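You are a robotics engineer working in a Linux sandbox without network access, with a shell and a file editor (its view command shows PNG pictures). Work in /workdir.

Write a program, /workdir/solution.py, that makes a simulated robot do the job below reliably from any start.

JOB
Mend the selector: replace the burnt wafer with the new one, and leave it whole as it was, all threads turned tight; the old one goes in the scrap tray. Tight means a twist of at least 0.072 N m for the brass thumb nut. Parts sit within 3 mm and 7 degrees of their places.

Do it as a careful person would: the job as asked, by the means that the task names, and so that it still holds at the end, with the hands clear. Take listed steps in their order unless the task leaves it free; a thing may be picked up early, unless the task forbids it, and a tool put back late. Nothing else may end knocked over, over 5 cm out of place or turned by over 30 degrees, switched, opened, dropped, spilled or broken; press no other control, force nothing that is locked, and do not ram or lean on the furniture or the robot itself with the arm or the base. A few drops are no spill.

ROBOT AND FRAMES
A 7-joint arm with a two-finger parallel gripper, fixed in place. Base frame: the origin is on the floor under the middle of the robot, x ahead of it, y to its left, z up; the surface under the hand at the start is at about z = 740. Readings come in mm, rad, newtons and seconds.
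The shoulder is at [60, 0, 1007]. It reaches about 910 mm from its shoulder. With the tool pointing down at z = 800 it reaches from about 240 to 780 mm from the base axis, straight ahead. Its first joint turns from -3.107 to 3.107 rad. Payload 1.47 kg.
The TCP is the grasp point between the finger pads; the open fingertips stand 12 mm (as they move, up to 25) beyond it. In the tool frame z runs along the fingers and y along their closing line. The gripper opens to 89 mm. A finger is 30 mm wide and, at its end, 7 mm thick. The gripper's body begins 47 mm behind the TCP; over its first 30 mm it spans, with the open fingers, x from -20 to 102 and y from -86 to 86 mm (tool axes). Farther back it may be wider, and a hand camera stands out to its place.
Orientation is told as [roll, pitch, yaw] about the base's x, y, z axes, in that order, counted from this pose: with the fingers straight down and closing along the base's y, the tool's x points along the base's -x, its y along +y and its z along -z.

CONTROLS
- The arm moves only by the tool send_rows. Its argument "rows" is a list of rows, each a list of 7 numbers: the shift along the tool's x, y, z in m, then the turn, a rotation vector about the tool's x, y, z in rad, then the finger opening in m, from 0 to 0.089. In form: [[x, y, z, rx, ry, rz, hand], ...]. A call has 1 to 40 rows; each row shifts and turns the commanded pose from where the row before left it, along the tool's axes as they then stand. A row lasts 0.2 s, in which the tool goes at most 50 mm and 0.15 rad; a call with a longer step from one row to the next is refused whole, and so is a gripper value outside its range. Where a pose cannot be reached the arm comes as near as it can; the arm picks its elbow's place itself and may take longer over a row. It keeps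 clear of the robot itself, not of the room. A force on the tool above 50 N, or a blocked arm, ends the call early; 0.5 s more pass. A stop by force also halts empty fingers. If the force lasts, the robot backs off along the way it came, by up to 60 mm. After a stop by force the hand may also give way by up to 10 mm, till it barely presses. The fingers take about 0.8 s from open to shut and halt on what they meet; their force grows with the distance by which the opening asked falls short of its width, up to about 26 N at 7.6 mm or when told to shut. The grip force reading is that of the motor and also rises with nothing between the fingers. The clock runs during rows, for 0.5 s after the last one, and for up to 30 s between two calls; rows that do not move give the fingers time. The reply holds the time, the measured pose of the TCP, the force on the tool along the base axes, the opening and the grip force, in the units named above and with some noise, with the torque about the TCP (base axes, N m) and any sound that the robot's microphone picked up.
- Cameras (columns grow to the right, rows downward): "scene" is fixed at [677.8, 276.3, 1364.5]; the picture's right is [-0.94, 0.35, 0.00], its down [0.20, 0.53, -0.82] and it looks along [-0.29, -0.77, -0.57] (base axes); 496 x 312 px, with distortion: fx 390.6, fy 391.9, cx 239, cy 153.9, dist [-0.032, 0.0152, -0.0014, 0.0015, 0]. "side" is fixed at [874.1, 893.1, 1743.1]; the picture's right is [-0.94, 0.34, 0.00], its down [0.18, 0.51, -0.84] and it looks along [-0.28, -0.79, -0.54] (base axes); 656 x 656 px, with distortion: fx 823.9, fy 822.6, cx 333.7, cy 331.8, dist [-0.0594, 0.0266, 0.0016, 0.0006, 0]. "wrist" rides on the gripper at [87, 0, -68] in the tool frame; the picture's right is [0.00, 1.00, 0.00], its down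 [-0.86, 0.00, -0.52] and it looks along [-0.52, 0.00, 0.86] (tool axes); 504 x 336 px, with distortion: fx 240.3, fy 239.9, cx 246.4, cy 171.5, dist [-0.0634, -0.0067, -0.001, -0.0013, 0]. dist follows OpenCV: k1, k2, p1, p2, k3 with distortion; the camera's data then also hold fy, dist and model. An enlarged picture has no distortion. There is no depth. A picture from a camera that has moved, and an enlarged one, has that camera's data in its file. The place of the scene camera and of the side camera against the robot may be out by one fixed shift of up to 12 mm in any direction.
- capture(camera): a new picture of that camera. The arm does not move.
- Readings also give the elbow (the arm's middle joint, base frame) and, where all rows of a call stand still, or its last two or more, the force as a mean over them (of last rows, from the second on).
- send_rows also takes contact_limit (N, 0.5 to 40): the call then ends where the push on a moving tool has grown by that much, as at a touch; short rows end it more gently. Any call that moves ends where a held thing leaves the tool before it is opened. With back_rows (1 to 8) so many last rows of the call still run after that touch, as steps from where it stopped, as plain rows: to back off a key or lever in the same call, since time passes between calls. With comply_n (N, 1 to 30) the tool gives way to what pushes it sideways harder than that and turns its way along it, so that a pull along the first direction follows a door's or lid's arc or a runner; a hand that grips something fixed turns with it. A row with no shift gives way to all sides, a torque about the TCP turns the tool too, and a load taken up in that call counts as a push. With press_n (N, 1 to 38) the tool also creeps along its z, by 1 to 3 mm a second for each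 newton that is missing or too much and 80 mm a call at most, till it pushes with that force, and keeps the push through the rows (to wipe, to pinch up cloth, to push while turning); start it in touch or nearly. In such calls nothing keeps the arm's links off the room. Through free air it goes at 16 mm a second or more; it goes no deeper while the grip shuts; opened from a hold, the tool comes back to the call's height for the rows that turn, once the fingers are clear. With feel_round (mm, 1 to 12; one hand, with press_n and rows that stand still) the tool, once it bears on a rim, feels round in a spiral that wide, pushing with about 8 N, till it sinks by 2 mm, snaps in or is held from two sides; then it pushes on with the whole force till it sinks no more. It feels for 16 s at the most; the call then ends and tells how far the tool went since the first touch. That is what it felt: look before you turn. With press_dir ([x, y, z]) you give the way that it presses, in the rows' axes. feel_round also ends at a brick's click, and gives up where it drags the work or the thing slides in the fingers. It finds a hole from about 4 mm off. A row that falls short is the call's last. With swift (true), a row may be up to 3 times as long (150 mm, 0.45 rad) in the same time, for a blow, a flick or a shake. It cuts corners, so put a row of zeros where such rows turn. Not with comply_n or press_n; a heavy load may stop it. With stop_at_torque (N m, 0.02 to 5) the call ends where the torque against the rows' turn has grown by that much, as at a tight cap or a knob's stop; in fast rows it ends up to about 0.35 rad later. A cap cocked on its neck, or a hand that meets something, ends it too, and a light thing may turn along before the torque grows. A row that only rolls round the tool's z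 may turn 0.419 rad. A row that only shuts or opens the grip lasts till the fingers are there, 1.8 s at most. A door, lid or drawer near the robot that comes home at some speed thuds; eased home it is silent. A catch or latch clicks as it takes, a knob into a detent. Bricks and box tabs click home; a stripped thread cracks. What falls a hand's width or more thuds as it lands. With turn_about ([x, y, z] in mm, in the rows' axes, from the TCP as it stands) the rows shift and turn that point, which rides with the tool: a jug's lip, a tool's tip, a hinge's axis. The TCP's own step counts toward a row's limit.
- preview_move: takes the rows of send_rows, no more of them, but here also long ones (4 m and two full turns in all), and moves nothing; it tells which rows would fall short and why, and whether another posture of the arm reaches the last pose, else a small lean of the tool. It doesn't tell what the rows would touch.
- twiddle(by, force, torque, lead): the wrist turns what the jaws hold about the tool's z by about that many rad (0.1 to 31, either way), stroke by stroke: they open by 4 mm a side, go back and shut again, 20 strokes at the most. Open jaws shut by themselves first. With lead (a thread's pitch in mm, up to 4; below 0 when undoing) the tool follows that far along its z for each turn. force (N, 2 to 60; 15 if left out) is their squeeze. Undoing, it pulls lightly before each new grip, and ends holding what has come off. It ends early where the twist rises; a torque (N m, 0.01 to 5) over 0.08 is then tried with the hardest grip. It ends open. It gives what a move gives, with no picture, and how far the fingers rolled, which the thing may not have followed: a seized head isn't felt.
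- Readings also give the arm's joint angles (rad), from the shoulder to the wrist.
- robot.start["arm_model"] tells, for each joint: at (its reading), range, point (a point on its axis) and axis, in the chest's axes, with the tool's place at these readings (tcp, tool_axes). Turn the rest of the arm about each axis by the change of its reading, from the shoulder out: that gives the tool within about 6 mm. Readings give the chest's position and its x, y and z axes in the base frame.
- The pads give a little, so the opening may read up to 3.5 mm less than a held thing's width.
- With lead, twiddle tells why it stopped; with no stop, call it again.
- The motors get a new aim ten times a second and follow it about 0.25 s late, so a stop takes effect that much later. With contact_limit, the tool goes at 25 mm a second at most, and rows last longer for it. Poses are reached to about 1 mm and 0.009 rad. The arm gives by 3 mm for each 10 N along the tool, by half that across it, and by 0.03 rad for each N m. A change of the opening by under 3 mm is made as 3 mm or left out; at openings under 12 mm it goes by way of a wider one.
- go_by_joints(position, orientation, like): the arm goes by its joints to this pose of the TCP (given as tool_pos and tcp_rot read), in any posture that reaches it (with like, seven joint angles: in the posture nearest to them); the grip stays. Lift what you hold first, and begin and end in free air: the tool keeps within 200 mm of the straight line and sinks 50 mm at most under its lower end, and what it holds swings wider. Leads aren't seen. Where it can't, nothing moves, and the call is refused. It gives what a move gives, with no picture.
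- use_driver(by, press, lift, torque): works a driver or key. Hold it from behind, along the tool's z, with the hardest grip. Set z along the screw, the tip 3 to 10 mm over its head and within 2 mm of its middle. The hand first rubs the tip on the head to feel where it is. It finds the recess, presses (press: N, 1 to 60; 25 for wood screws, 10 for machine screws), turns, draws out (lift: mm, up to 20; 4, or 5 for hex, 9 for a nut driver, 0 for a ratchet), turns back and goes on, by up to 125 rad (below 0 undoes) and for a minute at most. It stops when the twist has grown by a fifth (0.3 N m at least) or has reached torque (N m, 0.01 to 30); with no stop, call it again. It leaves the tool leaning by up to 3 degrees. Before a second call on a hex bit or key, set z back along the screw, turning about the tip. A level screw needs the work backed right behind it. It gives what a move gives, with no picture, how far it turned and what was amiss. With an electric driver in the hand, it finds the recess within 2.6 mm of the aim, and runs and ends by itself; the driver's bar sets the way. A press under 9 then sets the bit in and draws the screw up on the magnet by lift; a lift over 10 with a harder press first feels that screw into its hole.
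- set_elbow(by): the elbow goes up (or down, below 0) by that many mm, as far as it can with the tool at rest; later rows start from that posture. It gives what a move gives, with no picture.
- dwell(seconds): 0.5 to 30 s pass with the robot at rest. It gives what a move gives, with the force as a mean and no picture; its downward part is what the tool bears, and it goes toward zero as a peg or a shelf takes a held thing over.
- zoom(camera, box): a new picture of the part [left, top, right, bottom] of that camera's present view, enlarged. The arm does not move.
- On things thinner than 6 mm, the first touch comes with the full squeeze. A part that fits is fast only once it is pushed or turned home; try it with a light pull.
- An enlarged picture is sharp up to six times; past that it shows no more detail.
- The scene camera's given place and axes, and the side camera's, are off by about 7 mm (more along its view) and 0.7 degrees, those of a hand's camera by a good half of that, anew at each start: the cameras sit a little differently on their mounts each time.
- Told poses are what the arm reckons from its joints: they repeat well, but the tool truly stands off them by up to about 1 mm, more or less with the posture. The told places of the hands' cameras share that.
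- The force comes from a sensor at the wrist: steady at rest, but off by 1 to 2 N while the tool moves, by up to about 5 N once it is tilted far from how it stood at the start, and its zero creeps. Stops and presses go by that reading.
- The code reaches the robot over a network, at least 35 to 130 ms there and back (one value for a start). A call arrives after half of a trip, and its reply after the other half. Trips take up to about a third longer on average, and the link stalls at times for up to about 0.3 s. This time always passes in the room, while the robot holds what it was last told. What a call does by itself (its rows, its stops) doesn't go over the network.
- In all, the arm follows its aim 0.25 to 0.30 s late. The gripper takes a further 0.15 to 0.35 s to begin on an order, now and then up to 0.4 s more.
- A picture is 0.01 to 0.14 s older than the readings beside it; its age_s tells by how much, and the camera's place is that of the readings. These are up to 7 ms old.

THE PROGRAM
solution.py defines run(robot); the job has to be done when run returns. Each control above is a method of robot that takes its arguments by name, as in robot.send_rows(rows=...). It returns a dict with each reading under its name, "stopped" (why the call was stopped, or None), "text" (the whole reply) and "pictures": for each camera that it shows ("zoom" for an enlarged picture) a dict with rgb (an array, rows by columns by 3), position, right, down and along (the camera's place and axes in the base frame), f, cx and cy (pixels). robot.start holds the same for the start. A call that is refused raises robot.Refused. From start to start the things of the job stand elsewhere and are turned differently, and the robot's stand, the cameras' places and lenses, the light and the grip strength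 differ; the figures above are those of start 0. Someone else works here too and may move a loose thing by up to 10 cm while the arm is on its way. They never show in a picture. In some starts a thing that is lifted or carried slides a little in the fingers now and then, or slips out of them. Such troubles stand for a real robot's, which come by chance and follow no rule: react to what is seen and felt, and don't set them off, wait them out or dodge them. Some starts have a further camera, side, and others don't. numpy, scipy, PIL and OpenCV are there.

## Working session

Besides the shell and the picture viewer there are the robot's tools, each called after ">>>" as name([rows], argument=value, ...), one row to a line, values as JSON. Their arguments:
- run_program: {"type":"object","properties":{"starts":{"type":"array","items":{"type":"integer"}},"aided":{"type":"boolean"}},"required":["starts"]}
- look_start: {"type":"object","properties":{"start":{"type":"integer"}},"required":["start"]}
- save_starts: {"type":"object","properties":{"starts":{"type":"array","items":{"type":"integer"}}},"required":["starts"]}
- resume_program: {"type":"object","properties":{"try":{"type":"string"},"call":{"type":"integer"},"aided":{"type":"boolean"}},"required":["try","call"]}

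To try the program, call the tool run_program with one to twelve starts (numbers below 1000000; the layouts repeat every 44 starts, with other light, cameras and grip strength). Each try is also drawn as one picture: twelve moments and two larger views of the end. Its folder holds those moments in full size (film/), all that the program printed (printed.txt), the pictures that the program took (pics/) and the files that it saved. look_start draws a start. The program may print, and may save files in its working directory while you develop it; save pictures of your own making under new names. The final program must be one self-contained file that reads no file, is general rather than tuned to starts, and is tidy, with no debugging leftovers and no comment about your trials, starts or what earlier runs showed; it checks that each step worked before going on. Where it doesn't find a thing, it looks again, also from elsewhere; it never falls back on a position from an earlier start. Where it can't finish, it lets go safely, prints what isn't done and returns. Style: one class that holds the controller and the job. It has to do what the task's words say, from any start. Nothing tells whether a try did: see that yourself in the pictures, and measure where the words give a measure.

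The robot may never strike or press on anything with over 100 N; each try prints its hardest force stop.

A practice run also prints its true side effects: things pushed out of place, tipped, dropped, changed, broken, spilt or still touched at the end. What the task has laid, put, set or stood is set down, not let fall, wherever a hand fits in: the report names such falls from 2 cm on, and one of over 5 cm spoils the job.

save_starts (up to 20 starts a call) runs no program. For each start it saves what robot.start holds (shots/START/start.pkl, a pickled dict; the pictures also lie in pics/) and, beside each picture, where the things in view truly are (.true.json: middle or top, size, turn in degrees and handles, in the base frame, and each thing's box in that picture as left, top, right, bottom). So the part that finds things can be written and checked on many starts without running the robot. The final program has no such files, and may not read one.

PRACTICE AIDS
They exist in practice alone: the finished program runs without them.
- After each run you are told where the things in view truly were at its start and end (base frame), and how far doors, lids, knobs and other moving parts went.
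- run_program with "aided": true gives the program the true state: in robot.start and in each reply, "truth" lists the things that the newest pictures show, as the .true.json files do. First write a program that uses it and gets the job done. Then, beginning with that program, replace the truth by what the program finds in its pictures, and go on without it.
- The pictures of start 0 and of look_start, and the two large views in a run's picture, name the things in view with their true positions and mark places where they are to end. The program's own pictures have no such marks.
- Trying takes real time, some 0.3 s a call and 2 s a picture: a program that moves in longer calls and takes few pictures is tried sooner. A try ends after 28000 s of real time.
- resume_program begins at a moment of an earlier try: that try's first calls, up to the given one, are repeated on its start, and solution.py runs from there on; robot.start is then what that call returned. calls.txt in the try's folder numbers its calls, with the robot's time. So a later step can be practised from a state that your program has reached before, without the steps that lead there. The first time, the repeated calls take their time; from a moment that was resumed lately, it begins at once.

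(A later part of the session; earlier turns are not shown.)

View /workdir/m1.png

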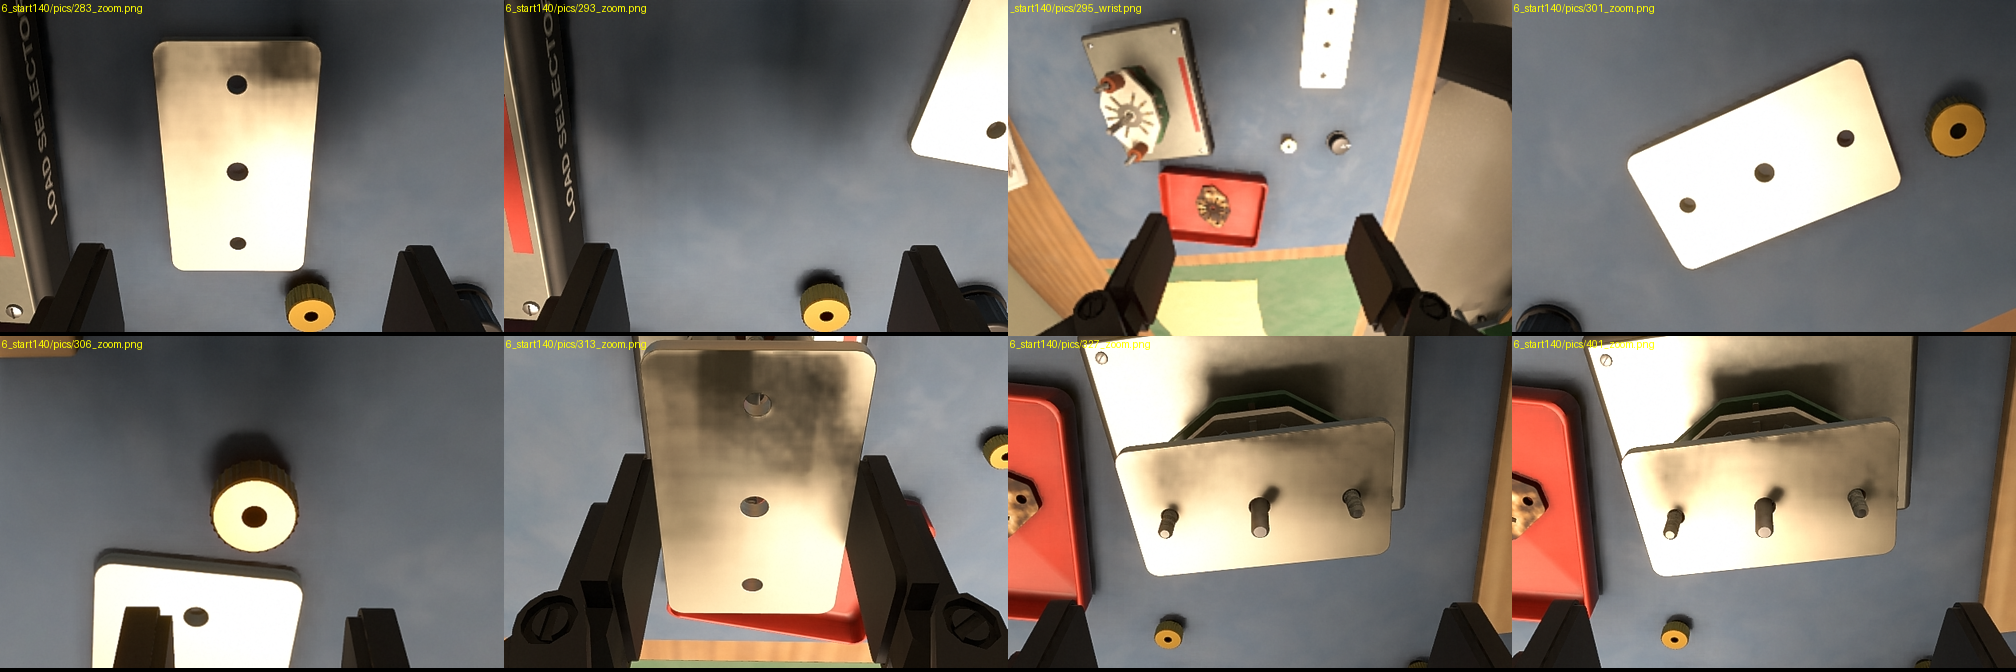

